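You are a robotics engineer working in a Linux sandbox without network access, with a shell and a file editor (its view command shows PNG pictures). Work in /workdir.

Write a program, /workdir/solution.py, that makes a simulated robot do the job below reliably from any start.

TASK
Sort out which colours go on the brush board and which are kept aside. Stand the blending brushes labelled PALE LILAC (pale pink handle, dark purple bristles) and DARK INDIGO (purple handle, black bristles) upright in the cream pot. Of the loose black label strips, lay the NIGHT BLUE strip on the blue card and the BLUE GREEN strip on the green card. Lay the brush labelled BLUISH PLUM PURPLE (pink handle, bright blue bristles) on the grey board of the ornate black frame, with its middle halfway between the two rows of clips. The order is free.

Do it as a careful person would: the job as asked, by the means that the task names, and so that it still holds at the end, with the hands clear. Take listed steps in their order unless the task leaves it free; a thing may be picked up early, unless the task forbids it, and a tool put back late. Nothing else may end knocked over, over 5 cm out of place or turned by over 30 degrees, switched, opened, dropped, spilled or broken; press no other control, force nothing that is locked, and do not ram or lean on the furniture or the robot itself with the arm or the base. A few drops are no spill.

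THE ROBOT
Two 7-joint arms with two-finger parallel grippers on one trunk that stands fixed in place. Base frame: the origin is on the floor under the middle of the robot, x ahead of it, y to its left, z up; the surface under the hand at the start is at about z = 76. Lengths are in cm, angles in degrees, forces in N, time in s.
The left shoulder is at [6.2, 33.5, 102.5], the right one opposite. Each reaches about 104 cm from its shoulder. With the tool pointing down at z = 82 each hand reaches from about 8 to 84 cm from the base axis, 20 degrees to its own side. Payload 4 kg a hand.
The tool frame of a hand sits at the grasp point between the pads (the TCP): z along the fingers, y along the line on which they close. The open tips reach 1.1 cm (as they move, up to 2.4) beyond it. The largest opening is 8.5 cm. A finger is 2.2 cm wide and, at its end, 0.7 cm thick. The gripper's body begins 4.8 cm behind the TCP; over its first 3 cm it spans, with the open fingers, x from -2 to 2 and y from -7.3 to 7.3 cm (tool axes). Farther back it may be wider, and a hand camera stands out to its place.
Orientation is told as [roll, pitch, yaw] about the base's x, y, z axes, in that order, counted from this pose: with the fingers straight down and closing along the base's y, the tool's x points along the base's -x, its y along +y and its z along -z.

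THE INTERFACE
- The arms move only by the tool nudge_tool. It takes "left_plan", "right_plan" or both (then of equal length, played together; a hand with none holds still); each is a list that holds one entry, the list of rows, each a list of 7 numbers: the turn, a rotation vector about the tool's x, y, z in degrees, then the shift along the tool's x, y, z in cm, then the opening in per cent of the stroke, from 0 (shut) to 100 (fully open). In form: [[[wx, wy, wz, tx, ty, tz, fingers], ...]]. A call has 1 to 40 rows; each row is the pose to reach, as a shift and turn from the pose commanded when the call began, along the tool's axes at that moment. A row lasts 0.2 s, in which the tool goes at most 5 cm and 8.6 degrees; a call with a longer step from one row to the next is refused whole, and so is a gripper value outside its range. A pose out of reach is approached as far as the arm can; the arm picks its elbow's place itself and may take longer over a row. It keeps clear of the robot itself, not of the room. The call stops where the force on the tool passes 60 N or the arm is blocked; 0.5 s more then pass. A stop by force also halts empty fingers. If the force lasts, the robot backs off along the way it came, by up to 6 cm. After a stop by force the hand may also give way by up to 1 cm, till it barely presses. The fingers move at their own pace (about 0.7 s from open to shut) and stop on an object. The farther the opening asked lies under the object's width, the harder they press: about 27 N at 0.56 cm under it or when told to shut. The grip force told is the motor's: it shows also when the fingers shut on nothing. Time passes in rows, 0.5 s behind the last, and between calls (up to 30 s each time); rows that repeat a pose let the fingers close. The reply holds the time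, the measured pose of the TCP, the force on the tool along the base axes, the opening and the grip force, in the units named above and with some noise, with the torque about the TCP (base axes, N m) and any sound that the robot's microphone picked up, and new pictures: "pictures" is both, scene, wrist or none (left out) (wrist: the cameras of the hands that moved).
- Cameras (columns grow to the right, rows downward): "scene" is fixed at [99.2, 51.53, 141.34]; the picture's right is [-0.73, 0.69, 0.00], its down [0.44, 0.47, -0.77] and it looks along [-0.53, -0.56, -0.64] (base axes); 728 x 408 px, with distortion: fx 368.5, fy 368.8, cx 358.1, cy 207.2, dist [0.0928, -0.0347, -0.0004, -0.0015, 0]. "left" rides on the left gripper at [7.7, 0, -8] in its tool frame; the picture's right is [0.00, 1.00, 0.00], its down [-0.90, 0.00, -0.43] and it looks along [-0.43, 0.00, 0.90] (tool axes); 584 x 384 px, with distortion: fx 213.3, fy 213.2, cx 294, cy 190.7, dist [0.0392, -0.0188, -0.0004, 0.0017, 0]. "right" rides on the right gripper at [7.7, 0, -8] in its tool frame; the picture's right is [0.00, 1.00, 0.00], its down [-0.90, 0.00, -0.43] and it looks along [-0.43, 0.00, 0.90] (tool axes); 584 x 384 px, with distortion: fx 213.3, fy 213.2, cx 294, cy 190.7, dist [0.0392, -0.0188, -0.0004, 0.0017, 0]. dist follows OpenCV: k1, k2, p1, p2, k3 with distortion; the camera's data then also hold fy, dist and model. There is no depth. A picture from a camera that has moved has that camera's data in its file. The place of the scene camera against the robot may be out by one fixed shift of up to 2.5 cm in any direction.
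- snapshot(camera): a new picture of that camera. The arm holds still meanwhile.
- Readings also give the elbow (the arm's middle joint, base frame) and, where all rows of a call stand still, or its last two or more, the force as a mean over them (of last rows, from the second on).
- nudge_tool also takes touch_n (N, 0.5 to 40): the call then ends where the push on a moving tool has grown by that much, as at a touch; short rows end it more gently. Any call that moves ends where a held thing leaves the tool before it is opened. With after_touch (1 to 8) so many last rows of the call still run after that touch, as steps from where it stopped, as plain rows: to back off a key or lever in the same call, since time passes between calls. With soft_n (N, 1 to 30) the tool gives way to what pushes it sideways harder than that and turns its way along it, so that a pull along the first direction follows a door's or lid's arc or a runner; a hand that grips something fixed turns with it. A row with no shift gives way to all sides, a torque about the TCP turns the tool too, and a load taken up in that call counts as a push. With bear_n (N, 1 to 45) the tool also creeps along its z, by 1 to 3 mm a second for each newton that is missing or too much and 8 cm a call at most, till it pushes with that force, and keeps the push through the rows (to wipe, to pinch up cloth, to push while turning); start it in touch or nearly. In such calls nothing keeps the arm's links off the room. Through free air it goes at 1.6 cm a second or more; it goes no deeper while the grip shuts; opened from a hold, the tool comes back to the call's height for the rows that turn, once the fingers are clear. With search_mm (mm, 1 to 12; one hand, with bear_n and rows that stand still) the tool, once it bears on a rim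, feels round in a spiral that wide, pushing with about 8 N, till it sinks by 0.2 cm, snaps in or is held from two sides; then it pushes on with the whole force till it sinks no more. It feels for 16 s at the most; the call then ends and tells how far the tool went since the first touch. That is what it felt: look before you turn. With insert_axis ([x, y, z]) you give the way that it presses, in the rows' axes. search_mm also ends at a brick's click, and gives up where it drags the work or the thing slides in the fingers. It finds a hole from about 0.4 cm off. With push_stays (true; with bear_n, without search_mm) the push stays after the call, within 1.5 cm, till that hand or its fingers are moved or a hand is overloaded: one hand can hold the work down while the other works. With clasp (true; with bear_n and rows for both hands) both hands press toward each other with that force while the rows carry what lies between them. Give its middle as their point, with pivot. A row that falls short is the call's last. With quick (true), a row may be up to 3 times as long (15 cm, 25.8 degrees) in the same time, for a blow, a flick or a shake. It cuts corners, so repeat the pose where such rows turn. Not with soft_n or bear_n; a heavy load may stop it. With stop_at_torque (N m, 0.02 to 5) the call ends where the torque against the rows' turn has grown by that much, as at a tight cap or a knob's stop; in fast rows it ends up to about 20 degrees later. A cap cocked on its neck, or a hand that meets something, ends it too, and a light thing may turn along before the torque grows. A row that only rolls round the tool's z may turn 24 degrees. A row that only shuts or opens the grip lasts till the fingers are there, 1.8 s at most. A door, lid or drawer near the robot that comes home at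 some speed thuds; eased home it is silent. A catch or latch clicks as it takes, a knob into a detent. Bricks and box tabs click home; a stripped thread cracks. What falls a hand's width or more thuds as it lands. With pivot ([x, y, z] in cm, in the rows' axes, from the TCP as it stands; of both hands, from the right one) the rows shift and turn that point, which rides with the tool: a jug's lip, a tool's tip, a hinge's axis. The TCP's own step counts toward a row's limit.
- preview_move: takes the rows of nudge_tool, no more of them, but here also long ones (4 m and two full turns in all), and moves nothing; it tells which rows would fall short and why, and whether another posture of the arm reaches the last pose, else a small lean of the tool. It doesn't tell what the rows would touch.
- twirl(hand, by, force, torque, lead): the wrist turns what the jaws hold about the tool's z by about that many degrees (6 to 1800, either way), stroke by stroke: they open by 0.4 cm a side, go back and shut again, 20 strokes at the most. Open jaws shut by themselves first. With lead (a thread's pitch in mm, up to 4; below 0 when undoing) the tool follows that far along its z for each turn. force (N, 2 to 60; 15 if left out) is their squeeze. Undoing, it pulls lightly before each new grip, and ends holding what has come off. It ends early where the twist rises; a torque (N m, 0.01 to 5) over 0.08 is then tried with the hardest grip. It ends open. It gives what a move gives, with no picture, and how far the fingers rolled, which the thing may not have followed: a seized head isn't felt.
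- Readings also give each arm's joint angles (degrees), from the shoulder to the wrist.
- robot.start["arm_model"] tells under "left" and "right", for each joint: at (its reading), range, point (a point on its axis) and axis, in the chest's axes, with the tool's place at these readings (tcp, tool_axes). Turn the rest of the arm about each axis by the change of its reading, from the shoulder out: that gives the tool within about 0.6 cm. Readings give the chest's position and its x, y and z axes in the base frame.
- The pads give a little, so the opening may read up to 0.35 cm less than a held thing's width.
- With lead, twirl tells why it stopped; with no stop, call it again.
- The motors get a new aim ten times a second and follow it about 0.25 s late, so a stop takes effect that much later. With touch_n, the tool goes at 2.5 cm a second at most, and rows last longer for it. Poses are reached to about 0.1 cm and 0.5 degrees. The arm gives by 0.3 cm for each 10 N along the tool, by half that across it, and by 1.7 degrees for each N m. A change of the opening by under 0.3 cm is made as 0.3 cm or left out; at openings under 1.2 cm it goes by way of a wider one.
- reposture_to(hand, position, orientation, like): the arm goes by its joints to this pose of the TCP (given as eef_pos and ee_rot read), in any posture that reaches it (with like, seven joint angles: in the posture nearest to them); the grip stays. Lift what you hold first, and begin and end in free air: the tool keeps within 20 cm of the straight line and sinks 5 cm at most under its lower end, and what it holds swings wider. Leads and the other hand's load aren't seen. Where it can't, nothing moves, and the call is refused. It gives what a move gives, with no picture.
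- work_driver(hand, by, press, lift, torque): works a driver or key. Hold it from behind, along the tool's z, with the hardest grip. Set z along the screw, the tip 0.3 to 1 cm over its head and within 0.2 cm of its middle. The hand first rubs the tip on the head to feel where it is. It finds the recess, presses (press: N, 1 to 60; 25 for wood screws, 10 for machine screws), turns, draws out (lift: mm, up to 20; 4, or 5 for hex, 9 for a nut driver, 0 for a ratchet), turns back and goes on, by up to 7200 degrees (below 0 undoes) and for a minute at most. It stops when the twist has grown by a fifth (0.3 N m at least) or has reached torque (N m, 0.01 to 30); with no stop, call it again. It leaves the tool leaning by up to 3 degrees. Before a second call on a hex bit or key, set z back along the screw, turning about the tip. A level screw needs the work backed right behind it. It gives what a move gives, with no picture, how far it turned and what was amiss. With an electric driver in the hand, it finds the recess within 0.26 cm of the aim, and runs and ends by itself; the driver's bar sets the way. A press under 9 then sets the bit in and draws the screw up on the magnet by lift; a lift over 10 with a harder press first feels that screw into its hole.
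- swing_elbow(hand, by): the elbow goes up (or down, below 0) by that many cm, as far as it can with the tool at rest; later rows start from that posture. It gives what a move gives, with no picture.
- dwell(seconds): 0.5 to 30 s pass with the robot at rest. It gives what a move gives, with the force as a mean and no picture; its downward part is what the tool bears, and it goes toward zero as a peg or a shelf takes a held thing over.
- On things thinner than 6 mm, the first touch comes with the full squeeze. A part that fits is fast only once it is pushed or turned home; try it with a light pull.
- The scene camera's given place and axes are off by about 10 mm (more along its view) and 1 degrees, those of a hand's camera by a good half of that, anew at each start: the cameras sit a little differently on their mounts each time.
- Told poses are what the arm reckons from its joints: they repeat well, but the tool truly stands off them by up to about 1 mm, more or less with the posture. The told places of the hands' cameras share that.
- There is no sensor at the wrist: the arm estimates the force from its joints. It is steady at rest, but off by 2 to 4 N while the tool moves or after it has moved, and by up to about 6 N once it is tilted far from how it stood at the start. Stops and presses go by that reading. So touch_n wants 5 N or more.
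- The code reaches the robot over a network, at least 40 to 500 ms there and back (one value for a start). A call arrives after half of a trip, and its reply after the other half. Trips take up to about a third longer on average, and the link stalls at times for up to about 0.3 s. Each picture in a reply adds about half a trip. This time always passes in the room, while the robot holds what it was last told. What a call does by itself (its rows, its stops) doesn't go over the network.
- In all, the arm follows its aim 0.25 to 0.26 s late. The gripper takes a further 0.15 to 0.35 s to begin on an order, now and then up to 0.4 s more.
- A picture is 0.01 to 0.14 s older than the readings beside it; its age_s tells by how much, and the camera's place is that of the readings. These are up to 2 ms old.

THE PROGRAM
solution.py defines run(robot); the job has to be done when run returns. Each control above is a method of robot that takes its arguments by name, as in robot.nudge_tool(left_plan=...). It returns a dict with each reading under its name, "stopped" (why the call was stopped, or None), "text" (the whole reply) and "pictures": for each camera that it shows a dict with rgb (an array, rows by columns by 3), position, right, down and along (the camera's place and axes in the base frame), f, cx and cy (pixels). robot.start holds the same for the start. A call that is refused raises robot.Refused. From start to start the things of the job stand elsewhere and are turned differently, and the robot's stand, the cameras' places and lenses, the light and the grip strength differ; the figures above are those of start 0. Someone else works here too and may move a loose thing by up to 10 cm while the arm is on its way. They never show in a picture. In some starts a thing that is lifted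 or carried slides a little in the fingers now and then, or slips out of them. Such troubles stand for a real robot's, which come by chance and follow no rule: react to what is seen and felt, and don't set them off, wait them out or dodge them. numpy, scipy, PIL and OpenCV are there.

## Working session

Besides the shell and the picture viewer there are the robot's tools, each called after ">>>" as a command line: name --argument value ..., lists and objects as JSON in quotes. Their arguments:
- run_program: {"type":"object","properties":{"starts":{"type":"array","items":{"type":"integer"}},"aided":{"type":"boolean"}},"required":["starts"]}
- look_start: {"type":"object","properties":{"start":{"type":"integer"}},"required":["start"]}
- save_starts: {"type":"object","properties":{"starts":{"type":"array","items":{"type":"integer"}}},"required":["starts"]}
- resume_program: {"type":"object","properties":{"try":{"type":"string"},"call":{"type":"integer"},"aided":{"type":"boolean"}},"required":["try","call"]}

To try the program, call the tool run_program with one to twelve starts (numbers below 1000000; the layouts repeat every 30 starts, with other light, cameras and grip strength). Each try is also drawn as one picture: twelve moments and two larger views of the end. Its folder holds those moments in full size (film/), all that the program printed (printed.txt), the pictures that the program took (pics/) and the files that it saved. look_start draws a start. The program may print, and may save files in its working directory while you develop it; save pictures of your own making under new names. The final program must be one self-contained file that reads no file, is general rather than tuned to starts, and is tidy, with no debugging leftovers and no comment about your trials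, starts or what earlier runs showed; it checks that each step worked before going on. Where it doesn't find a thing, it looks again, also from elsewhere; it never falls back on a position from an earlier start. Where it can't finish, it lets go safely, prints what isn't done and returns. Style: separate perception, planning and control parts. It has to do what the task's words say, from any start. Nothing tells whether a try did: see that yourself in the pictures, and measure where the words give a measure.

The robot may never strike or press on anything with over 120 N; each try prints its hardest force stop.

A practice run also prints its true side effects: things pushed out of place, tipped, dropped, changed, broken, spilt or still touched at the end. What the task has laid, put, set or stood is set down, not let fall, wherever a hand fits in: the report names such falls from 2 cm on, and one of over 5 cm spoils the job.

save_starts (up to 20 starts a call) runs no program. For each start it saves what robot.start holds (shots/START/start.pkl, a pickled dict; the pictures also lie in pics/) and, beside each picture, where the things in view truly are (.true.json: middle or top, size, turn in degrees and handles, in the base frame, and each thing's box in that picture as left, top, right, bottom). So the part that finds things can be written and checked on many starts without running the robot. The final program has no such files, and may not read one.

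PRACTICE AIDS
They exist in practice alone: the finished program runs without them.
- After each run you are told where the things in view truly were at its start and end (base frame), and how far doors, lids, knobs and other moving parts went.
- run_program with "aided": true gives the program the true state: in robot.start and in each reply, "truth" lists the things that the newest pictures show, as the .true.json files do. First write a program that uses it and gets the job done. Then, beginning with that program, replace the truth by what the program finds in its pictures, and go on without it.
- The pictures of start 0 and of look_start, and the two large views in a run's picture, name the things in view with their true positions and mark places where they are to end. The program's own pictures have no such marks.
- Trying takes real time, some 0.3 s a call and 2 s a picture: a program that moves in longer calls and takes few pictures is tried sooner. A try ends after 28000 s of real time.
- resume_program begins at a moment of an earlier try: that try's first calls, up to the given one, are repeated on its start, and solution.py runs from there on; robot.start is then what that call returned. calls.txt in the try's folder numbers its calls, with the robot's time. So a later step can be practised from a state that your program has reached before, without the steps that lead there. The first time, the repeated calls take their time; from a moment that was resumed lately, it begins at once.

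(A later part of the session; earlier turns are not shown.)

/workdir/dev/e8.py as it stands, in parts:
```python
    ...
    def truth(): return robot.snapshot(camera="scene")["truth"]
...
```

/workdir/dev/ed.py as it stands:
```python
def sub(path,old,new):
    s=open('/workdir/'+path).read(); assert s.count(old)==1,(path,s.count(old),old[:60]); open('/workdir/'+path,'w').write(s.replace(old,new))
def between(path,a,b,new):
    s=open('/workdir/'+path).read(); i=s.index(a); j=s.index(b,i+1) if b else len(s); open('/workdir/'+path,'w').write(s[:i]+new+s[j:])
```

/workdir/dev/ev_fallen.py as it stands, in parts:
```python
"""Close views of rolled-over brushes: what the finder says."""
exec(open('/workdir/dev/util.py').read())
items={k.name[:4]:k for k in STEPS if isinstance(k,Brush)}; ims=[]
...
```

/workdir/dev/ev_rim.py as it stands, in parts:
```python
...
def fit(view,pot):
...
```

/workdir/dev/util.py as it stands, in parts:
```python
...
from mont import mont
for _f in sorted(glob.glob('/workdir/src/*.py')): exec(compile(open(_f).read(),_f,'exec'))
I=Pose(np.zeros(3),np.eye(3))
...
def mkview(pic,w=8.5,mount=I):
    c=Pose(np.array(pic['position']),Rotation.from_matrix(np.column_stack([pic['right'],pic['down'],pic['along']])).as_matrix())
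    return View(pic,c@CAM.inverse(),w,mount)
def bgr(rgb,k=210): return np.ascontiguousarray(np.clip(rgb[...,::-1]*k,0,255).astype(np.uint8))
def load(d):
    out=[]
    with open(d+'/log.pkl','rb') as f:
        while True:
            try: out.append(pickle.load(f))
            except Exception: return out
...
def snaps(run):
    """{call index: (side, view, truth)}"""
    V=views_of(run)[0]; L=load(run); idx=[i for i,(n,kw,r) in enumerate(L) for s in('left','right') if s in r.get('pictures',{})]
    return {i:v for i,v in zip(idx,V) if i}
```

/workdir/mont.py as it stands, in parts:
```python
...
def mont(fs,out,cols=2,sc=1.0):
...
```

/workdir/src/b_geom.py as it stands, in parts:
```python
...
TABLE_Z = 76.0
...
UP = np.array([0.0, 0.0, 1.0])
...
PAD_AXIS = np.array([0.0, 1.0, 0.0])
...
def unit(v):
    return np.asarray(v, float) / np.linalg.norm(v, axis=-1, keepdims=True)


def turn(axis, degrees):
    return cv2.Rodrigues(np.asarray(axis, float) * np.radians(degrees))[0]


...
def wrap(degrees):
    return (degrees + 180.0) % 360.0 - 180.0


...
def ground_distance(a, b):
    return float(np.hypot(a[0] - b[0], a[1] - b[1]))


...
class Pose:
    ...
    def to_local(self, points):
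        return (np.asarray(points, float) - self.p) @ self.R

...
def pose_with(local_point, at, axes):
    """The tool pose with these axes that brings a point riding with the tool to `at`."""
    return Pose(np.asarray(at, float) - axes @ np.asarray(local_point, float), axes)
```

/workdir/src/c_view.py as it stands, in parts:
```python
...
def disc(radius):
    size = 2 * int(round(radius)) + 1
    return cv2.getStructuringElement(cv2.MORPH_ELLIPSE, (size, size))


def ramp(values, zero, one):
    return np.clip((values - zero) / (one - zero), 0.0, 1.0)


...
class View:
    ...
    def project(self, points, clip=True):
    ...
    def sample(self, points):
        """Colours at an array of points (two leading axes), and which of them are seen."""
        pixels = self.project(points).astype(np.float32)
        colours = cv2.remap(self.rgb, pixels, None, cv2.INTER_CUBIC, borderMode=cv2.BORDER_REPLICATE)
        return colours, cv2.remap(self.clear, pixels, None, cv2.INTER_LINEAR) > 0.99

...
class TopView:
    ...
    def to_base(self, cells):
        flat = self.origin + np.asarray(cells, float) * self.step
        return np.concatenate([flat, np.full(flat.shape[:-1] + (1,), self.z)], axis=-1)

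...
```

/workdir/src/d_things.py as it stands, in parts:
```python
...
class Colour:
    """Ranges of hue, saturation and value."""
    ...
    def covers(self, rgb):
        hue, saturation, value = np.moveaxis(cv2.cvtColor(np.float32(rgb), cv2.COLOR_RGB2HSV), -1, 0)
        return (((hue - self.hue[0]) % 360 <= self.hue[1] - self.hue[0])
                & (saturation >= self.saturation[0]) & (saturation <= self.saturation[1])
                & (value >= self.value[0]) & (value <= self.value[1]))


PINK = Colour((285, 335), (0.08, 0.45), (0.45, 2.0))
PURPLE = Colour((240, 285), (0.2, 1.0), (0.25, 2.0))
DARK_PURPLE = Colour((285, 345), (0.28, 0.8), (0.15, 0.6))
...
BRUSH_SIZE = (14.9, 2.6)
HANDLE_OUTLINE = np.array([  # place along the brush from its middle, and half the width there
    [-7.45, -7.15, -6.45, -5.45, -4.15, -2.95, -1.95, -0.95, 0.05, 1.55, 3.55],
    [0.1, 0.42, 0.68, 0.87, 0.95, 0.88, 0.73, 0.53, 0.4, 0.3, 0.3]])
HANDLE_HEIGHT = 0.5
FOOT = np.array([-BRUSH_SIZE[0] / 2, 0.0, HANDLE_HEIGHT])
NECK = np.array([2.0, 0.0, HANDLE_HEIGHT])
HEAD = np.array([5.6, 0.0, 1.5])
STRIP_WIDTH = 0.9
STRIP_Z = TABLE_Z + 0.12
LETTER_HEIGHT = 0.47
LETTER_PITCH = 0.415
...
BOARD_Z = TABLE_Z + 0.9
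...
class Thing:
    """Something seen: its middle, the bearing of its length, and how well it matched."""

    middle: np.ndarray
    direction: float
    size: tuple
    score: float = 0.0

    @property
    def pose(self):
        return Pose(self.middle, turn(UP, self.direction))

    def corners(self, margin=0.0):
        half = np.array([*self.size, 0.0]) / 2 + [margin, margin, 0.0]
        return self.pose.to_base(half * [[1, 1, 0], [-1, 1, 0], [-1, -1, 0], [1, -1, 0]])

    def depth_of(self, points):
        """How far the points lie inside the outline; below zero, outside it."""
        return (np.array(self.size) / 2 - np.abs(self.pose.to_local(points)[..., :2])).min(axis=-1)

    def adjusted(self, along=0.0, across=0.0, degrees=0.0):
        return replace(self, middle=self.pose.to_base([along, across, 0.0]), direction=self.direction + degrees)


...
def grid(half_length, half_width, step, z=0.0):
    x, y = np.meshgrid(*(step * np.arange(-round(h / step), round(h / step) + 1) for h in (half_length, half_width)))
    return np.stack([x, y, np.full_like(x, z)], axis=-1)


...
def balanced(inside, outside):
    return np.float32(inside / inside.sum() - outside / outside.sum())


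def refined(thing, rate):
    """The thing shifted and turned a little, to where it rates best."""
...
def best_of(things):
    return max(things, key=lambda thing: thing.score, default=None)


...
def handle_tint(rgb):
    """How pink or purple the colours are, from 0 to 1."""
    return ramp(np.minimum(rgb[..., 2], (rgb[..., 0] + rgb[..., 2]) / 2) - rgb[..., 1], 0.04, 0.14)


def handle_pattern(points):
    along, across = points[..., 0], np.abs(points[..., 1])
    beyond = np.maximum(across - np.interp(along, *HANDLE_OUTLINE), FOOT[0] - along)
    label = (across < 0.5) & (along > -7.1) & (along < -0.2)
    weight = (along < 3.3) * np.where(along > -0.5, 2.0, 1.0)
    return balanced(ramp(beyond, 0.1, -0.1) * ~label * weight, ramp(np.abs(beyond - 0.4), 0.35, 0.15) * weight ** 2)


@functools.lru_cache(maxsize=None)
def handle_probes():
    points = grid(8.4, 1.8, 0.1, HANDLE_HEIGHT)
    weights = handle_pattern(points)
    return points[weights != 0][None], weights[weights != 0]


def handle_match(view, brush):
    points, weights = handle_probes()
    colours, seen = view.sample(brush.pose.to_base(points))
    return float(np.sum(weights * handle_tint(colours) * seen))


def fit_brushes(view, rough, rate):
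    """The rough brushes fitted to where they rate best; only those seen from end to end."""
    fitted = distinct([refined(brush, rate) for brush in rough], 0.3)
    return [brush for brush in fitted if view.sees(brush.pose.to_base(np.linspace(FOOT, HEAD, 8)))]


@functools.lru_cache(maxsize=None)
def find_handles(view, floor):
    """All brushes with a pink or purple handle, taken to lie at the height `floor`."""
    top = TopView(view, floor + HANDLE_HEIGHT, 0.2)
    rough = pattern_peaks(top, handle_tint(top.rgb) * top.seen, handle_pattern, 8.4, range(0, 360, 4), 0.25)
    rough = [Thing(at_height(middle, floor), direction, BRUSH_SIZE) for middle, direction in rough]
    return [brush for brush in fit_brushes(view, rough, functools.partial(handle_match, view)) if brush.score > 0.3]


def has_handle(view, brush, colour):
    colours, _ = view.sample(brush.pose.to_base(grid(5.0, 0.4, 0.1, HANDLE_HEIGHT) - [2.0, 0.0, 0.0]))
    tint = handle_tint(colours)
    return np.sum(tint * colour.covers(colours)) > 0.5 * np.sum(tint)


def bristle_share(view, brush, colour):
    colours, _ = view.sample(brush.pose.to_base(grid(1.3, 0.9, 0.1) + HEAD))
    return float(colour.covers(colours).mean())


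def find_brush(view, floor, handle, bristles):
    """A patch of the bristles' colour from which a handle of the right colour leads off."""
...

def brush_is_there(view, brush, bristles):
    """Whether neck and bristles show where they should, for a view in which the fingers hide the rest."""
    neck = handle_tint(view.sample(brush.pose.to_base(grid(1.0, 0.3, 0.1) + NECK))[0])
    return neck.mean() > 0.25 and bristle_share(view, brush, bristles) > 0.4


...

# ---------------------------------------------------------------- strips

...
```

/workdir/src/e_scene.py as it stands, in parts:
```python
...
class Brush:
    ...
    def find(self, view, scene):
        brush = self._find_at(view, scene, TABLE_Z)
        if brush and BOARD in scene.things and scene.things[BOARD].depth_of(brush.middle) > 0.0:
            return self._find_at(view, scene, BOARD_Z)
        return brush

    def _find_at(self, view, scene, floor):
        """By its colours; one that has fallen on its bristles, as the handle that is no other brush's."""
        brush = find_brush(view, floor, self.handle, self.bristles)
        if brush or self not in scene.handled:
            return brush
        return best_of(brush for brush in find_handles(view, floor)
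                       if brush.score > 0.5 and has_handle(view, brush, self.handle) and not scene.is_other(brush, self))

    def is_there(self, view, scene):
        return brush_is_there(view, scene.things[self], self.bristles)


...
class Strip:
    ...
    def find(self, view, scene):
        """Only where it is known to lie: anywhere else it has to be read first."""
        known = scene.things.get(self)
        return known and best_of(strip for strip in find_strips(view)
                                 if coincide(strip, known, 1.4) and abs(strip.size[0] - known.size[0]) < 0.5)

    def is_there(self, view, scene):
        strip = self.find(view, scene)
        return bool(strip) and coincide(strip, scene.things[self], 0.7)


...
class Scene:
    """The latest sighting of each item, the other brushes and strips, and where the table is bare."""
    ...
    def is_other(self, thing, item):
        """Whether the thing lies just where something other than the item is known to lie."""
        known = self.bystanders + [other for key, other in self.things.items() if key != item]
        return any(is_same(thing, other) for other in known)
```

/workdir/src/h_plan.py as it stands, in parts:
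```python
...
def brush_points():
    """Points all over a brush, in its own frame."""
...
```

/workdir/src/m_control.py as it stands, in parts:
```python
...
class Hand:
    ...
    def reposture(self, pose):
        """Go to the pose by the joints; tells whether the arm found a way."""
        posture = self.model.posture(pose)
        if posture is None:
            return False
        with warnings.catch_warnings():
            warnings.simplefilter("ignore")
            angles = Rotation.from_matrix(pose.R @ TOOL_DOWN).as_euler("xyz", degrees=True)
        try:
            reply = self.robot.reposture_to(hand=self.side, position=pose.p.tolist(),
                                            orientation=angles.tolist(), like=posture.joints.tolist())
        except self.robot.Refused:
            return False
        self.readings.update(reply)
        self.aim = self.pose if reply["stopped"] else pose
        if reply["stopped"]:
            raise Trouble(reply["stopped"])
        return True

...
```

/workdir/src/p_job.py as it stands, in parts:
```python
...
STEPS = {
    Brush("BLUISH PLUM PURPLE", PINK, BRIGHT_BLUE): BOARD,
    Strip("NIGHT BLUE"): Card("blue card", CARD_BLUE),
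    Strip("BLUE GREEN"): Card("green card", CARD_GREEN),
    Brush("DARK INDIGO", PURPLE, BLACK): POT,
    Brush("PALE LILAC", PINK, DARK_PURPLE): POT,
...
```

View /workdir/v/m.png

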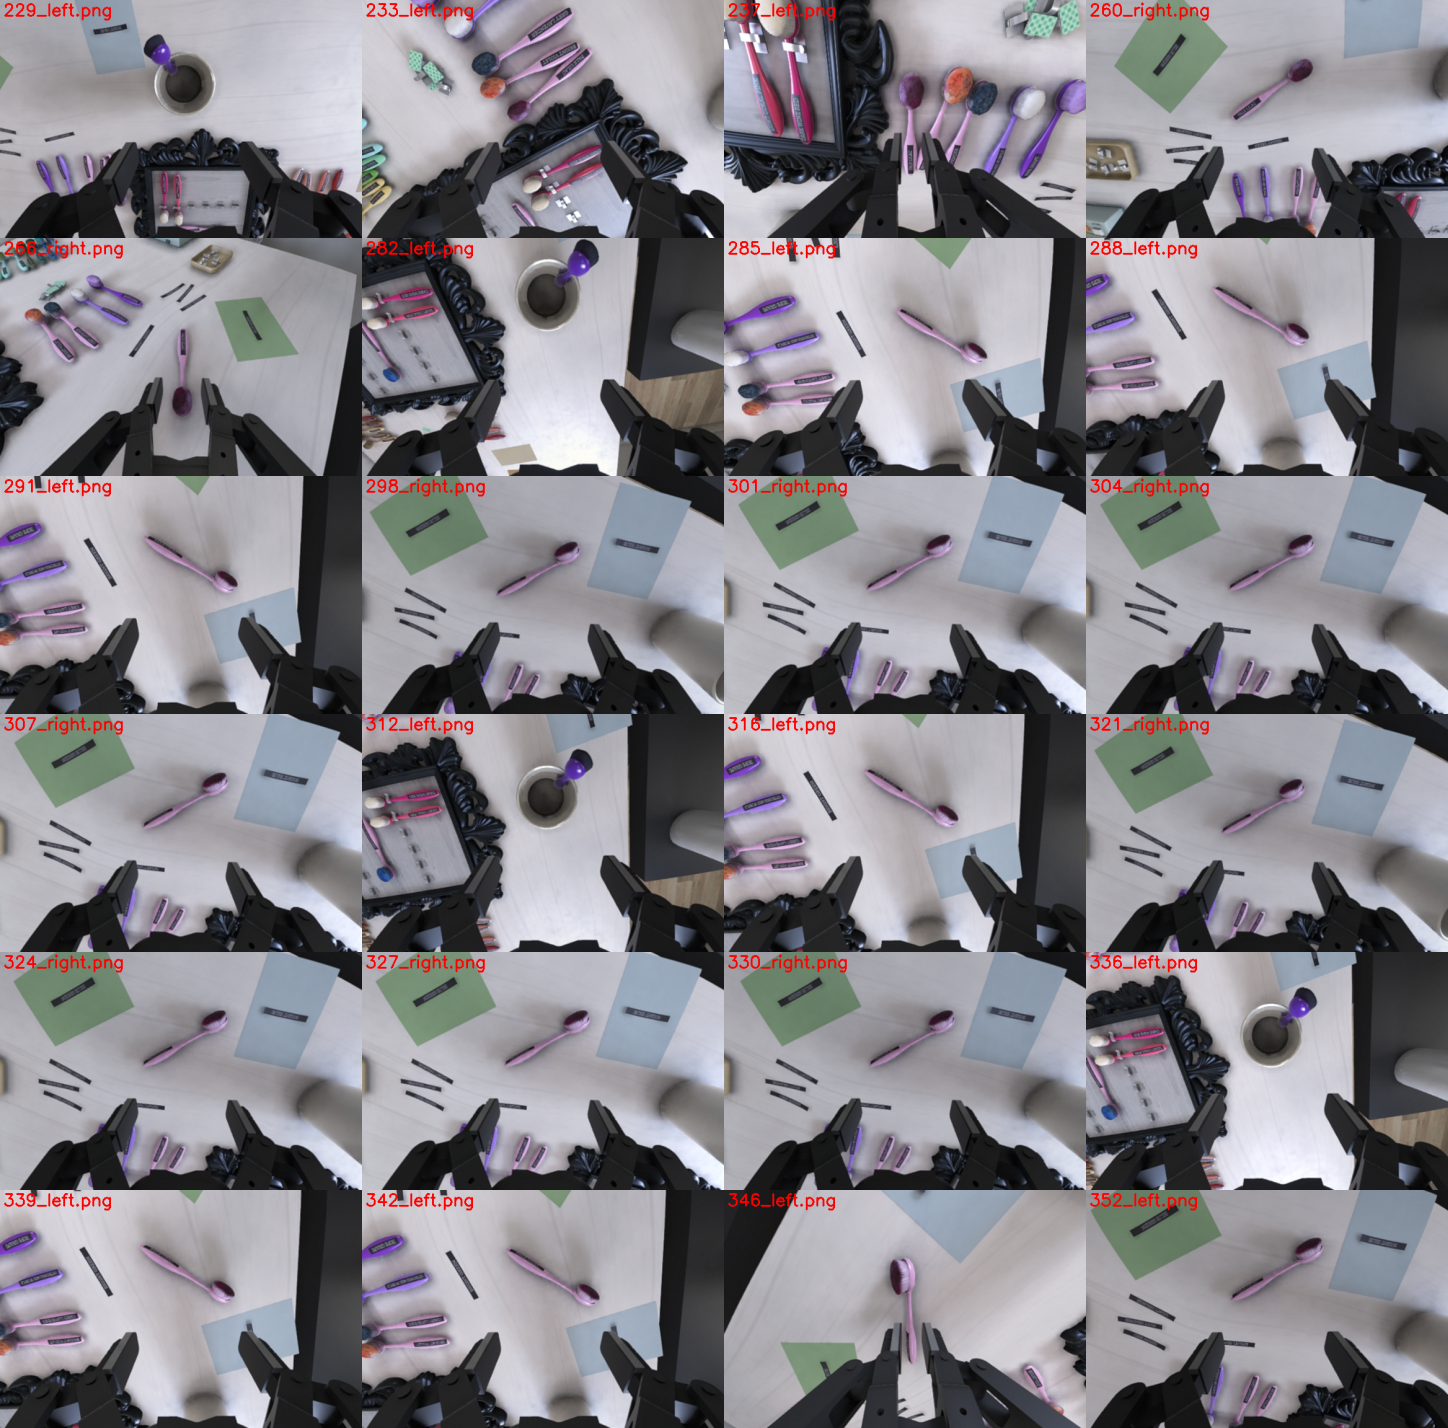

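```bash
cd /workdir; for d in runs/01[5-9]_* runs/02[0-4]_*; do t=$(grep -v '^done' $d/printed.txt | cut -c1-75 | uniq | head -3 | tr '\n' '|'); [ -n "$t" ] && echo "$d $t"; done; ls -d runs/01[5-9]_* runs/02[0-4]_* | wc -l; OMP_NUM_THREADS=1 python dev/ev_fallen.py runs/025_* runs/024_start18
```

```text
runs/015_start20 width 2.56 right 36.0707347715543 {'name': 'blending brush', 'centre': [38.|Traceback (most recent call last):|  File "<frozen runpy>", line 203, in _run_module_as_main|
runs/015_start25 Traceback (most recent call last):|  File "solution.py", line 1302, in _call|    reply = control(**arguments)|
runs/016_start25 width 2.55 left 32.21380133768519 {'name': 'blending brush', 'centre': [46.|towards 70.00000000000001|down [ 4.  -0.1 -2.1] 72.0 99 [76.3, 91.4] pot [36.   5.2] dz 0.0 2.55|
runs/017_start0 width 2.57 right 34.68193325506977 {'name': 'blending brush', 'centre': [37|(4.5, 0, 0) [(5, 5, 6), (5, 5, 5), (4, 4, 5)]|(4.5, 0, 1) [(5, 5, 5), (5, 5, 5), (4, 5, 5)]|
runs/017_start25 width 2.55 left 32.21380133768519 {'name': 'blending brush', 'centre': [46.|(4.5, 0, 0) [(4, 4, 4), (4, 4, 5), (5, 5, 5)]|(4.5, 0, 1) [(5, 6, 6), (5, 6, 6), (4, 6, 6)]|
runs/018_start25 NIGHT BLUE: NIGHT BLUE is nowhere to be seen|NOT DONE: NIGHT BLUE to the blue card|
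runs/019_start25 rest 248.7 w 6.16 arch [ 0.  -0.  -0.7] roll 3 ends [ 0.01 -0.    1.48]|rest 253.4 w 6.16 arch [ 0.  -0.  -0.7] roll 3 ends [ 0.01 -0.    1.46]|rest 258.1 w 6.16 arch [ 0.  -0.  -0.7] roll 3 ends [ 0.01 -0.    1.46]|
runs/020_start25 first 249.5 w 6.16 arch [ 0.1 -0.  -0.7] roll 9 ends [-0.   -0.04  1.4 ]|piece [ 46. -11.  90.] 251.0 w 6.16 arch [ 0.1 -0.  -0.7] roll 10 ends [ 0.|piece [43. -9. 90.] 252.5 w 6.16 arch [-0.7  0.1  0. ] roll -94 ends [-0.03|
runs/021_start8 A 241.1 w 6.24 arch [ 0.   0.  -0.7] roll 2 ends [-0.16  0.06  1.48]|B 249.0 w 6.24 arch [ 0.2 -0.  -0.6] roll 16 ends [-0.2  -0.03  1.37]|A 256.9 w 6.24 arch [ 0.2 -0.  -0.6] roll 17 ends [-0.09  0.1   1.33]|
runs/022_start25 A 246.9 w 6.16 arch [-0.  -0.  -0.7] roll -3 ends [0.03 0.   1.49] skew [-0|B 249.8 w 6.16 arch [-0.   0.  -0.7] roll -3 ends [0.   0.   1.49] skew [ 0|A 252.8 w 6.16 arch [-0.  -0.  -0.6] roll -2 ends [ 0.01 -0.01  1.48] skew |
runs/024_start14 DARK INDIGO: the left arm does not reach a place for DARK INDIGO|
runs/024_start17 BLUISH PLUM PURPLE: no clear view of BLUISH PLUM PURPLE|BLUE GREEN: the fingers did not close on BLUE GREEN as they should|PALE LILAC: PALE LILAC is nowhere to be seen|
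runs/024_start18 BLUISH PLUM PURPLE: stopped in row 8 (left hand): the held thing left the t|BLUISH PLUM PURPLE: the fingers did not close on BLUISH PLUM PURPLE as they|NOT DONE: BLUISH PLUM PURPLE to the grey board|
27
025_start21 
025_start23 85 t84 B[0.9, 0.3]/6 | 88 t84  | 192 t84  | 195 t84 B[1.1, 0.5]/7 | 816 t84 B[-1.7, 0.7]/-3 P[-1.7, 0.7]/-3 | 877 t84 B[-1.7, 0.8]/-3 P[-1.7, 0.8]/-3
025_start24 243 t83 D[-0.3, -0.5]/6 | 246 t83 D[-0.4, -0.5]/6 | 265 t83 D[-0.4, -0.6]/6 | 289 t173 D[0.1, -0.1]/0 | 292 t173 D[-0.0, -0.2]/0 | 325 t173 D[0.1, -0.0]/0 | 333 t173 D[-0.0, 0.0]/0
025_start27 84 t173  | 99 t173 B[0.0, -0.0]/0 P[0.0, -0.0]/0 | 131 t173 B[-0.3, -0.0]/0 P[-0.3, -0.0]/0 | 437 t173 B[-0.4, -0.0]/0 P[-0.4, -0.0]/0
025_start28 268 t173  | 271 t173 B[-0.1, -0.1]/0 P[-0.1, -0.1]/0 | 307 t85 B[1.5, 0.7]/175 P[1.5, 0.7]/175 | 310 t85 B[1.2, 0.4]/174 P[1.2, 0.4]/174 | 442 t85 B[1.0, -0.3]/-174 P[1.0, -0.3]/-174 | 445 t85  | 477 t85 B[1.4, -0.3]/-174 P[1.4, -0.3]/-174 | 486 t85 B[1.1, -0.4]/-174 P[1.1, -0.4]/-174 | 502 t85 B[1.1, -0.4]/-174 P[1.1, -0.4]/-174 | 505 t85 B[1.1, -0.4]/-174 P[1.1, -0.4]/-174 | 598 t85 B[1.1, -0.5]/-175 P[1.1, -0.5]/-175 | 607 t85 B[1.1, -0.4]/-174 P[1.1, -0.4]/-174 | 653 t85 B[1.2, -0.4]/-174 P[1.2, -0.4]/-174 | 656 t85 B[1.2, -0.4]/-174 P[1.2, -0.4]/-174 | 742 t85 B[1.3, -0.4]/-174 P[1.3, -0.4]/-174 | 751 t85 B[1.2, -0.5]/-175 P[1.2, -0.5]/-175
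024_start18 54 t10 B[-0.3, -0.2]/2 | 57 t10 B[-0.0, -0.0]/0 | 474 t12 B[-0.1, 0.0]/1 P[-0.1, 0.0]/1 | 477 t12 B[-0.1, 0.1]/1 P[-0.1, 0.1]/1 | 496 t12 B[-0.0, 0.0]/1 P[-0.0, 0.0]/1 | 499 t12 B[-0.0, 0.0]/0 P[-0.0, 0.0]/1
```

View /workdir/v/m.png

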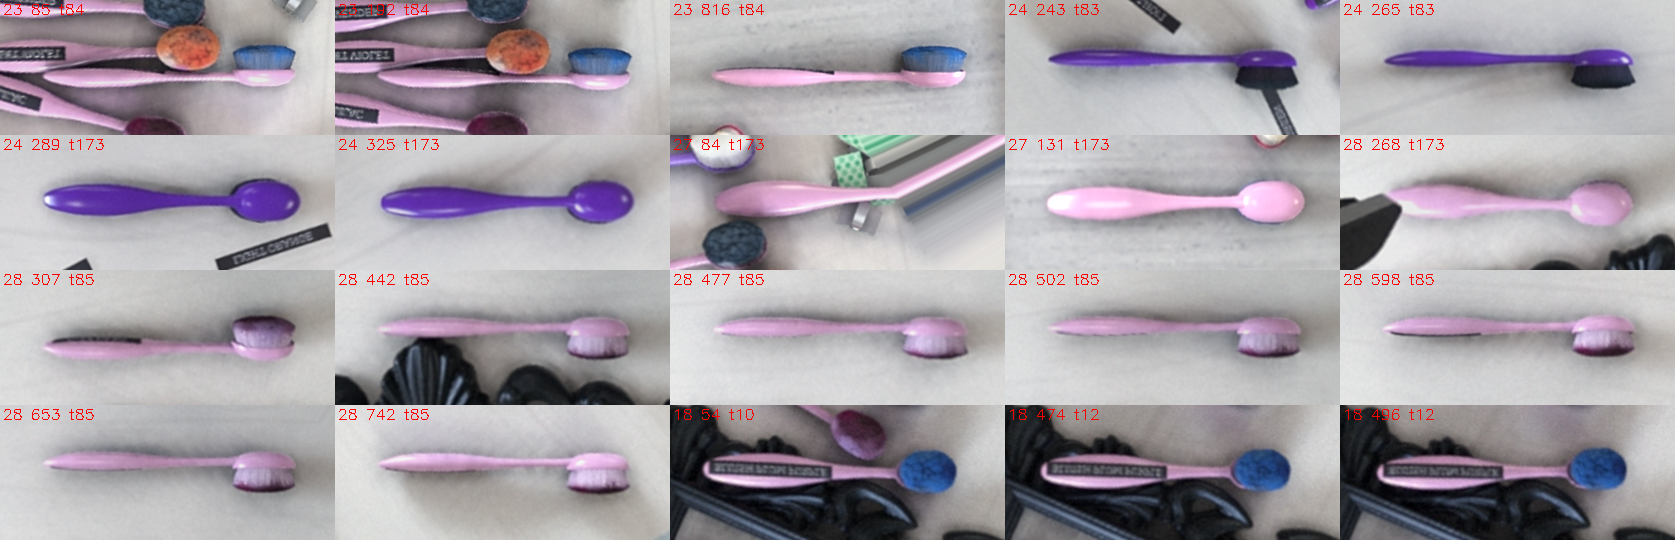

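```bash
cd /workdir; cat > dev/e30.py <<'E'
exec(open('/workdir/dev/ed.py').read())
import shutil,glob
for f in glob.glob('/workdir/old/src_v3/*.py'): shutil.copy(f,'/workdir/src/')
D='src/d_things.py'
sub(D,'''HEAD = np.array([5.6, 0.0, 1.5])
''','''HEAD = np.array([5.6, 0.0, 1.5])
HEAD_RADII = (1.85, 1.3)
BRISTLE_REACH = 1.95  # from the handle's axis
''')
sub(D,'''    score: float = 0.0

    @property
    def pose(self):
        return Pose(self.middle, turn(UP, self.direction))
''','''    score: float = 0.0
    roll: int = 0  # of a brush that does not lie face up

    @property
    def pose(self):
        return Pose(self.middle, turn(UP, self.direction))

    @property
    def rolled_pose(self):
        return self.pose @ attitude(self.roll)
''')
sub(D,'''def handle_pattern(points):''','''def brush_extent(along, way):
    """How far a brush reaches from its handle's axis, at these places along it and in a direction across it."""
    width = np.interp(along, *HANDLE_OUTLINE)
    handle = np.hypot(width * way[1], (0.12 + 0.4 * width) * way[2])
    oval = np.sqrt(np.maximum(1.0 - ((along - HEAD[0]) / HEAD_RADII[0]) ** 2, 0.0))
    head = np.maximum(oval * np.hypot(HEAD_RADII[1] * way[1], HANDLE_HEIGHT * way[2]),
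                      oval * HEAD_RADII[1] * abs(way[1]) + BRISTLE_REACH * way[2])
    return np.where(along < HEAD[0] - HEAD_RADII[0], handle, head)


@functools.lru_cache(maxsize=None)
def attitude(roll):
    """The pose of a brush that lies rolled about its length, against its pose face up."""
    axes, bearings = turn([1, 0, 0], roll), np.array([-4.15, HEAD[0]])
    heights = brush_extent(bearings, -axes[2])
    slope = np.degrees(np.arctan2(*np.diff([heights, bearings])[:, 0]))
    return pose_with([HEAD[0], 0.0, HANDLE_HEIGHT], [HEAD[0], 0.0, heights[1]], turn([0, 1, 0], -slope) @ axes)


def handle_pattern(points):''')
between(D,'def brush_is_there(','# ---------------------------------------------------------------- strips','''@functools.lru_cache(maxsize=None)
def outline_probes(aspect):
    """Points on and round a brush, with their weights, for a view from `aspect` degrees round its length."""
    step, way = 0.1, turn([1, 0, 0], aspect)[:, 1]
    along, across, _ = np.moveaxis(grid(8.4, 3.2, step), -1, 0)
    inside = (np.abs(along) < -FOOT[0]) & (across < brush_extent(along, way)) & (-across < brush_extent(along, -way))
    label = (np.abs(along + 3.65) < 3.3) & (np.abs(across - 0.45 * way[2]) < 0.45 * way[1])
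    round_it = ndimage.binary_dilation(inside, disc(0.7 / step))
    points = (along[..., None] * [1, 0, 0] + across[..., None] * way + HANDLE_HEIGHT * UP)[round_it]
    return points[None], balanced(inside & ~label, round_it & (~inside | label))[round_it]


def outline_match(view, brush, bristles):
    """How well the brush's colours fill its whole outline, but for the label, and end there."""
    pose = brush.rolled_pose
    _, y, z = pose.to_local(view.camera.p)
    points, weights = outline_probes(10 * round(np.degrees(np.arctan2(-y, z)) / 10))
    colours, seen = view.sample(pose.to_base(points))
    on_head = bristles.covers(colours) & (points[..., 0] > NECK[0])
    return float(np.sum(weights * np.maximum(handle_tint(colours), on_head) * seen))


def fit_roll(view, brush, bristles):
    """A brush that may have fallen, fitted anew: either way round, and rolled by any angle."""
    def rate(fit):
        return outline_match(view, fit, bristles)

    shifts = list(itertools.product((-1.2, 0.0, 1.2), (-0.4, 0.0, 0.4), (-6, 0, 6, 174, 180, 186)))
    rough = [max((replace(brush.adjusted(*shift), roll=roll) for shift in shifts), key=rate)
             for roll in (0, -60, 60, -90, 90, 180)]
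    best = best_of(refined(fit, rate) for fit in rough)
    return replace(best, roll=90 * round(best.roll / 90))


def brush_is_there(view, brush, bristles):
    """Whether neck and head show where they should, for a view in which the fingers hide the rest."""
    neck, head = (view.sample(brush.rolled_pose.to_base(middle) + grid(*half, 0.1) @ brush.pose.R.T)[0]
                  for middle, half in ((NECK, (1.0, 0.3)), (HEAD, (1.3, 0.9))))
    on_head = bristles.covers(head) | (handle_tint(head) > 0.5) & (brush.roll != 0)
    return handle_tint(neck).mean() > 0.25 and on_head.mean() > 0.4


def measure_swing(view, held):
    """How far a brush has swung between the pads, away from the pose `held` in the tool's frame."""
    along = np.r_[FOOT[0]:-7.0:0.03, -7.0:-2.0:0.15][:, None]
    axis = held.to_base(along * [1, 0, 0] + HANDLE_HEIGHT * UP)
    edge = brush_extent(along, PAD_AXIS @ held.R) * PAD_AXIS
    outline = np.vstack([(axis - edge)[::-1], axis + edge])

    def rate(swing):
        pixels = view.project(view.tool.to_base(outline @ turn(PAD_AXIS, swing).T), clip=False)
        across = unit(np.gradient(pixels, axis=0))[:, ::-1] * [1, -1]
        pixels = pixels + np.arange(-2, 3)[:, None, None] * [1, 0]
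        sides = [cv2.remap(view.rgb, np.float32(pixels + side * across), None, cv2.INTER_LINEAR) for side in (1, -1)]
        return ramp(np.linalg.norm(sides[0] - sides[1], axis=2), 0.0, 0.25).mean(axis=1).max() - 0.001 * abs(swing)

    return max(range(-35, 36), key=rate)


''')
E
python dev/e30.py
cat > dev/ev_roll.py <<'E'
"""fit_roll on close views, against the truth."""
exec(open('/workdir/dev/util.py').read())
import json,re
items=[k for k in STEPS if isinstance(k,Brush)]; ims=[]
def draw(v,b,txt):
    im=bgr(v.sample(b.pose.to_base(grid(10,4,.06,0.8)))[0]); cv2.putText(im,txt,(2,14),0,.5,(0,0,255))
    P=b.rolled_pose.to_base(brush_points()); r=P-v.camera.p; P=v.camera.p+r*((b.middle[2]+.8-v.camera.p[2])/r[:,2:])
    for x,y,_ in b.pose.to_local(P): cv2.circle(im,(int(x/.06+167),int(y/.06+67)),1,(0,200,0),-1)
    ims.append(im)
for run in sys.argv[2:]:
    seen={}; out=[]; n=0
    for i,(s,v,T) in snaps(run).items():
        if v.opening<8: continue
        for t in T:
            if t['name']!='blending brush' or t['centre'][2]>80 or (t['tilt']<20)!=(sys.argv[1]=='up'): continue
            d=v.camera.p-t['centre']
            if np.linalg.norm(d)>40 or unit(d)[2]<.8: continue
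            key=(*np.round(t['centre'][:2]),np.linalg.norm(d)>27); seen[key]=seen.get(key,0)+1
            if seen[key]>1: continue
            true=Thing(np.array(t['centre']),t['yaw'],BRUSH_SIZE); fl=BOARD_Z if t['centre'][2]>77.4 else TABLE_Z
            near=lambda b: b and ground_distance(b.middle,true.middle)<4 and abs(true.pose.to_local(b.middle)[1])<1.6
            C=[(it,b) for it in items if near(b:=find_brush(v,fl,it.handle,it.bristles))]
            if sys.argv[1]!='up':
                it={'23':items[0],'24':items[1],'27':items[0],'28':items[2]}.get(run[-2:],items[2])
                C=C or [(it,b) for b in find_handles(v,fl) if near(b)]
                if not C: out.append(f'{i} t{t["tilt"]} none'); continue
            if not C: continue
            it,b=C[0]; t0=time.time(); f=fit_roll(v,b,it.bristles); n+=1
            txt='%d t%d r%d s%.2f/%.2f %s/%d'%(i,t['tilt'],f.roll,f.score,b.score,np.round(true.pose.to_local(f.middle)[:2],1).tolist(),wrap(f.direction-true.direction))
            if sys.argv[1]!='up' or f.roll or abs(wrap(f.direction-true.direction))>3: out.append(txt); draw(v,f,txt)
    print(run[5:],n,' | '.join(out))
if ims: mont(ims[:40],'v/m.png',5,.9)
E
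OMP_NUM_THREADS=1 python dev/ev_roll.py rolled runs/025_*
```

```text
025_start21 0 
025_start23 3 85 t84 r-90 s0.49/0.54 [0.3, 0.5]/179 | 192 t84 r-90 s0.55/0.58 [0.5, 0.7]/-179 | 816 t84 r90 s0.58/0.63 [0.2, 0.5]/0
025_start24 4 243 t83 r-90 s0.83/0.32 [-0.0, -0.5]/0 | 265 t83 r-90 s0.86/0.33 [-0.0, -0.6]/-1 | 289 t173 r180 s0.87/0.97 [-0.4, -0.2]/0 | 325 t173 r180 s0.86/0.97 [-0.2, 0.0]/0
025_start27 2 84 t173 none | 96 t173 r180 s0.79/0.90 [-0.1, -0.1]/0 | 131 t173 r180 s0.82/0.94 [-0.2, 0.0]/0
025_start28 14 264 t173 r180 s0.79/0.91 [-0.1, 0.2]/0 | 268 t173 none | 304 t85 r90 s0.73/0.69 [-0.0, 0.7]/0 | 307 t85 r90 s0.78/0.71 [0.1, 0.7]/0 | 442 t85 r-90 s0.74/0.68 [-0.1, -0.6]/0 | 477 t85 r-90 s0.78/0.72 [0.0, -0.6]/0 | 499 t85 r-90 s0.71/0.62 [-0.0, -0.5]/-1 | 502 t85 r-90 s0.78/0.70 [0.0, -0.7]/0 | 530 t85 r-90 s0.77/0.74 [-0.1, -0.5]/-2 | 598 t85 r-90 s0.78/0.72 [0.0, -0.7]/0 | 620 t85 r-90 s0.76/0.65 [-0.1, -0.6]/-1 | 649 t85 r-90 s0.77/0.67 [-0.1, -0.6]/-1 | 653 t85 r-90 s0.79/0.70 [0.0, -0.7]/0 | 742 t85 r-90 s0.80/0.72 [-0.0, -0.6]/0 | 764 t85 r-90 s0.76/0.79 [-0.1, -0.6]/0
```

View /workdir/v/m.png

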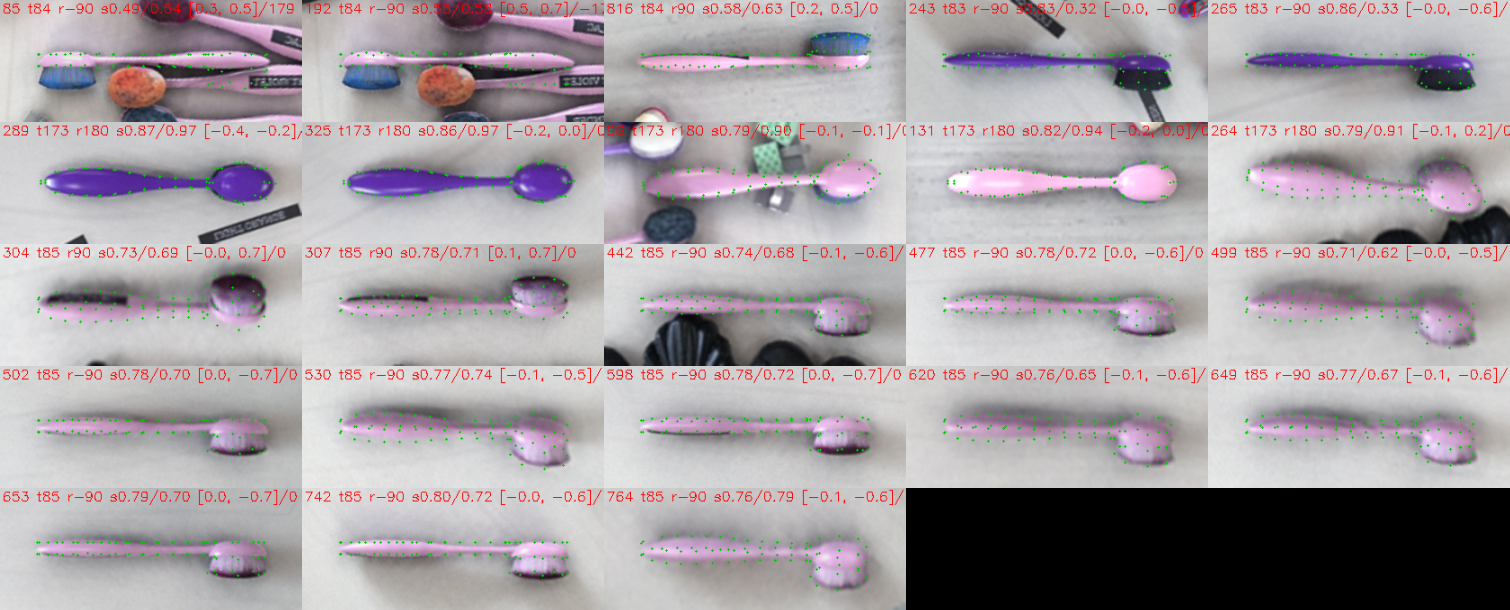

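```bash
cd /workdir; cat >> dev/e30.py <<'E'
sub(D,'''                & (value >= self.value[0]) & (value <= self.value[1]))
''','''                & (value >= self.value[0]) & (value <= self.value[1]))

    def or_duller(self):
        return Colour(self.hue, (0.3 * self.saturation[0], self.saturation[1]), (0.5 * self.value[0], self.value[1]))
''')
sub(D,"on_head = bristles.covers(colours) & (points","on_head = bristles.or_duller().covers(colours) & (points")
S='src/e_scene.py'
between(S,'    def _find_at(','    def is_there(','''    def _find_at(self, view, scene, floor):
        """By its colours; once it may have fallen and hide its bristles, also as the brush that has rolled over."""
        brush = find_brush(view, floor, self.handle, self.bristles)
        if self not in scene.handled:
            return brush
        rough = [brush] if brush else [other for other in find_handles(view, floor)
                                       if has_handle(view, other, self.handle) and not scene.is_other(other, self)]
        fits = [fit_roll(view, each, self.bristles) for each in rough]
        return best_of(fit for fit in fits if fit.roll and fit.score > 0.5 and not scene.is_other(fit, self)) or brush

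''')
E
python dev/e30.py; (OMP_NUM_THREADS=1 python dev/ev_roll.py up runs/024_start1* > /tmp/up.txt; cp v/m.png v/up.png) & OMP_NUM_THREADS=1 python dev/ev_roll.py rolled runs/025_start23 runs/025_start28 | cut -c1-500; wait; cat /tmp/up.txt
```

```text
025_start23 3 85 t84 r90 s0.66/0.54 [0.1, 0.6]/0 | 192 t84 r90 s0.68/0.58 [0.2, 0.7]/0 | 816 t84 r90 s0.86/0.63 [0.1, 0.6]/0
025_start28 14 264 t173 r180 s0.83/0.91 [-0.2, 0.2]/0 | 268 t173 none | 304 t85 r90 s0.77/0.69 [0.1, 0.7]/0 | 307 t85 r90 s0.80/0.71 [0.1, 0.7]/0 | 442 t85 r-90 s0.78/0.68 [-0.0, -0.6]/0 | 477 t85 r-90 s0.80/0.72 [0.1, -0.6]/-1 | 499 t85 r-90 s0.73/0.62 [-0.1, -0.6]/-1 | 502 t85 r-90 s0.81/0.70 [0.1, -0.7]/0 | 530 t85 r-90 s0.77/0.74 [-0.1, -0.6]/-1 | 598 t85 r-90 s0.81/0.72 [0.1, -0.7]/0 | 620 t85 r-90 s0.77/0.65 [-0.1, -0.6]/-1 | 649 t85 r-90 s0.78/0.67 [-0.1, -0.6]/-1 | 653 t85 r-90 s0.82/0.7
024_start10 8 9 t0 r90 s0.59/0.56 [0.2, -0.3]/6
024_start12 7 
024_start14 8 
024_start16 7 
024_start17 8 37 t0 r90 s0.59/0.42 [0.1, -0.5]/5 | 103 t0 r90 s0.66/0.65 [0.4, -0.3]/10
024_start18 12 9 t0 r90 s0.56/0.58 [-0.1, -0.4]/6 | 36 t0 r90 s0.65/0.51 [0.0, -0.6]/6
024_start19 7 
```

```bash
cd /workdir; python dev/e30.py; OMP_NUM_THREADS=1 python dev/ev_roll.py up runs/024_start10 runs/024_start17 runs/024_start18
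```

```text
024_start10 8 9 t0 r90 s0.59/0.56 [0.2, -0.3]/6
024_start17 8 37 t0 r90 s0.59/0.42 [0.1, -0.5]/5 | 103 t0 r90 s0.66/0.65 [0.4, -0.3]/10
024_start18 12 9 t0 r90 s0.56/0.58 [-0.1, -0.4]/6 | 36 t0 r90 s0.65/0.51 [0.0, -0.6]/6
```

View /workdir/v/m.png

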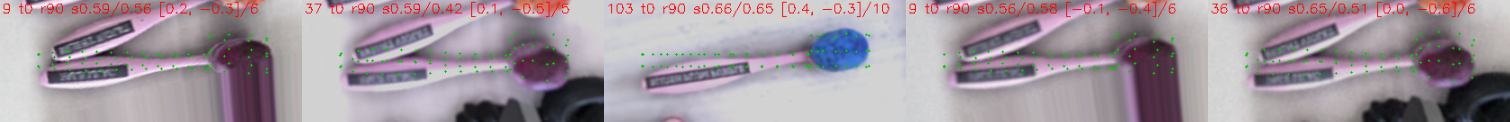

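```bash
cd /workdir; grep -q 'MARK2' dev/e30.py || cat >> dev/e30.py <<'E'
# MARK2
between(D,'@functools.lru_cache(maxsize=None)\ndef outline_probes','def fit_roll(','''@functools.lru_cache(maxsize=None)
def outline_probes(aspect):
    """Points on and round a brush seen from `aspect` degrees round its length, their weights, and how far on the label."""
    step, way = 0.1, turn([1, 0, 0], aspect)[:, 1]
    along, across, _ = np.moveaxis(grid(8.4, 3.2, step), -1, 0)
    inside = (np.abs(along) < -FOOT[0]) & (across < brush_extent(along, way)) & (-across < brush_extent(along, -way))
    on_label = np.minimum(3.1 - np.abs(along + 3.8), 0.45 * way[1] - np.abs(across - 0.45 * way[2]))
    near = ndimage.binary_dilation(inside, disc(0.7 / step))
    points = along[near, None] * [1, 0, 0] + across[near, None] * way + HANDLE_HEIGHT * UP
    return points[None], balanced(inside[near], ~inside[near]), on_label[near]


def outline_match(view, brush, bristles):
    """How well handle, label and bristles fill the brush's outline, and end there."""
    pose = brush.rolled_pose
    _, y, z = pose.to_local(view.camera.p)
    points, weights, on_label = outline_probes(10 * round(np.degrees(np.arctan2(-y, z)) / 10))
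    colours, seen = view.sample(pose.to_base(points))
    tint, on_head = handle_tint(colours), bristles.or_duller().covers(colours) & (points[..., 0] > NECK[0])
    ink = ramp(colours.mean(axis=2), 0.85, 0.6) * (1.0 - tint)
    return float(np.sum(weights * np.maximum(tint * (on_label < 0.1) + ink * (on_label > -0.2), on_head) * seen))


''')
E
python dev/e30.py; (OMP_NUM_THREADS=1 python dev/ev_roll.py up runs/024_start1* > /tmp/up.txt) & OMP_NUM_THREADS=1 python dev/ev_roll.py rolled runs/025_start2[3478]; wait; cat /tmp/up.txt
```

```text
025_start23 3 85 t84 r90 s0.63/0.54 [0.1, 0.6]/0 | 192 t84 r90 s0.64/0.58 [0.2, 0.7]/0 | 816 t84 r90 s0.81/0.63 [0.1, 0.6]/0
025_start24 4 243 t83 r-90 s0.81/0.32 [-0.0, -0.5]/0 | 265 t83 r-90 s0.82/0.33 [-0.1, -0.6]/-1 | 289 t173 r180 s0.87/0.97 [-0.4, -0.2]/0 | 325 t173 r180 s0.86/0.97 [-0.2, 0.0]/0
025_start27 2 84 t173 none | 96 t173 r180 s0.83/0.90 [-0.1, -0.1]/0 | 131 t173 r180 s0.82/0.94 [-0.2, 0.0]/0
025_start28 14 264 t173 r180 s0.83/0.91 [-0.2, 0.2]/0 | 268 t173 none | 304 t85 r90 s0.78/0.69 [0.1, 0.7]/0 | 307 t85 r90 s0.76/0.71 [0.1, 0.6]/0 | 442 t85 r-90 s0.77/0.68 [-0.1, -0.6]/-1 | 477 t85 r-90 s0.80/0.72 [0.1, -0.6]/-1 | 499 t85 r-90 s0.73/0.62 [-0.1, -0.6]/-1 | 502 t85 r-90 s0.79/0.70 [0.0, -0.7]/0 | 530 t85 r-90 s0.77/0.74 [-0.1, -0.6]/-1 | 598 t85 r-90 s0.77/0.72 [-0.0, -0.7]/0 | 620 t85 r-90 s0.77/0.65 [-0.1, -0.6]/-1 | 649 t85 r-90 s0.78/0.67 [-0.1, -0.5]/-1 | 653 t85 r-90 s0.80/0.70 [0.1, -0.7]/0 | 742 t85 r-90 s0.78/0.72 [0.0, -0.6]/0 | 764 t85 r-90 s0.78/0.79 [-0.0, -0.7]/0
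024_start10 8 
024_start12 7 
024_start14 8 
024_start16 7 
024_start17 8 552 t0 r90 s0.60/0.40 [0.0, 0.3]/1
024_start18 12 
024_start19 7 
```

```bash
cd /workdir; grep -q 'MARK3' dev/e30.py || cat >> dev/e30.py <<'E'
# MARK3
sub(D,"        return outline_match(view, fit, bristles)\n","        return outline_match(view, fit, bristles) + 0.08 * (fit.roll == 0)\n")
E
python dev/e30.py
cat > dev/ev_47.py <<'E'
exec(open('/workdir/dev/ev_roll.py').read().split('for run in')[0])
run=sys.argv[1]; it=items[int(sys.argv[2])]
fs=sorted(glob.glob(run+'/pics/*_[lr]*.png'),key=lambda f:int(re.findall(r'(\d+)_[lr]',f)[0]))
for f in [f for f in fs if int(re.findall(r'(\d+)_[lr]',f)[0])>=int(sys.argv[3])][::int(sys.argv[4])]:
    pic=json.load(open(f[:-3]+'json')); pic=pic.get('camera',pic) if 'position' not in pic else pic; pic['rgb']=cv2.imread(f)[...,::-1]
    v=mkview(pic); sc=Scene(); sc.handled={it}; t0=time.time()
    b=it.find(v,sc); n=f.split('/')[-1][:-4]
    if b: draw(v,b,'%s r%d s%.2f %.1fs'%(n,b.roll,b.score,time.time()-t0))
    else: print(n,end=' ')
mont(ims[:40],'v/m.png',5,.9)
E
cat > dev/ev_false.py <<'E'
"""Rolled finds where no rolled brush lies."""
exec(open('/workdir/dev/ev_roll.py').read().split('for run in')[0])
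for run in sys.argv[1:]:
    n=0
    for i,(s,v,T) in list(snaps(run).items())[:45]:
        if v.opening<8: continue
        for it in items[1:]:
            sc=Scene(); sc.handled={it}; b=it.find(v,sc); n+=1
            if b and b.roll: draw(v,b,'%s %d %s r%d s%.2f'%(run[-2:],i,it.name[:4],b.roll,b.score))
    print(run,n,len(ims))
if ims: mont(ims[:40],'v/f.png',5,.9)
E
(OMP_NUM_THREADS=1 python dev/ev_false.py runs/024_start10 runs/024_start17 runs/024_start19 > /tmp/f.txt 2>&1 ) & OMP_NUM_THREADS=1 python dev/ev_47.py runs/026_start47 2 259 3; wait; cat /tmp/f.txt
```

```text
491_right 766_right 778_left 808_left 1037_left 1053_left runs/024_start10 66 3
runs/024_start17 82 8
runs/024_start19 66 9
```

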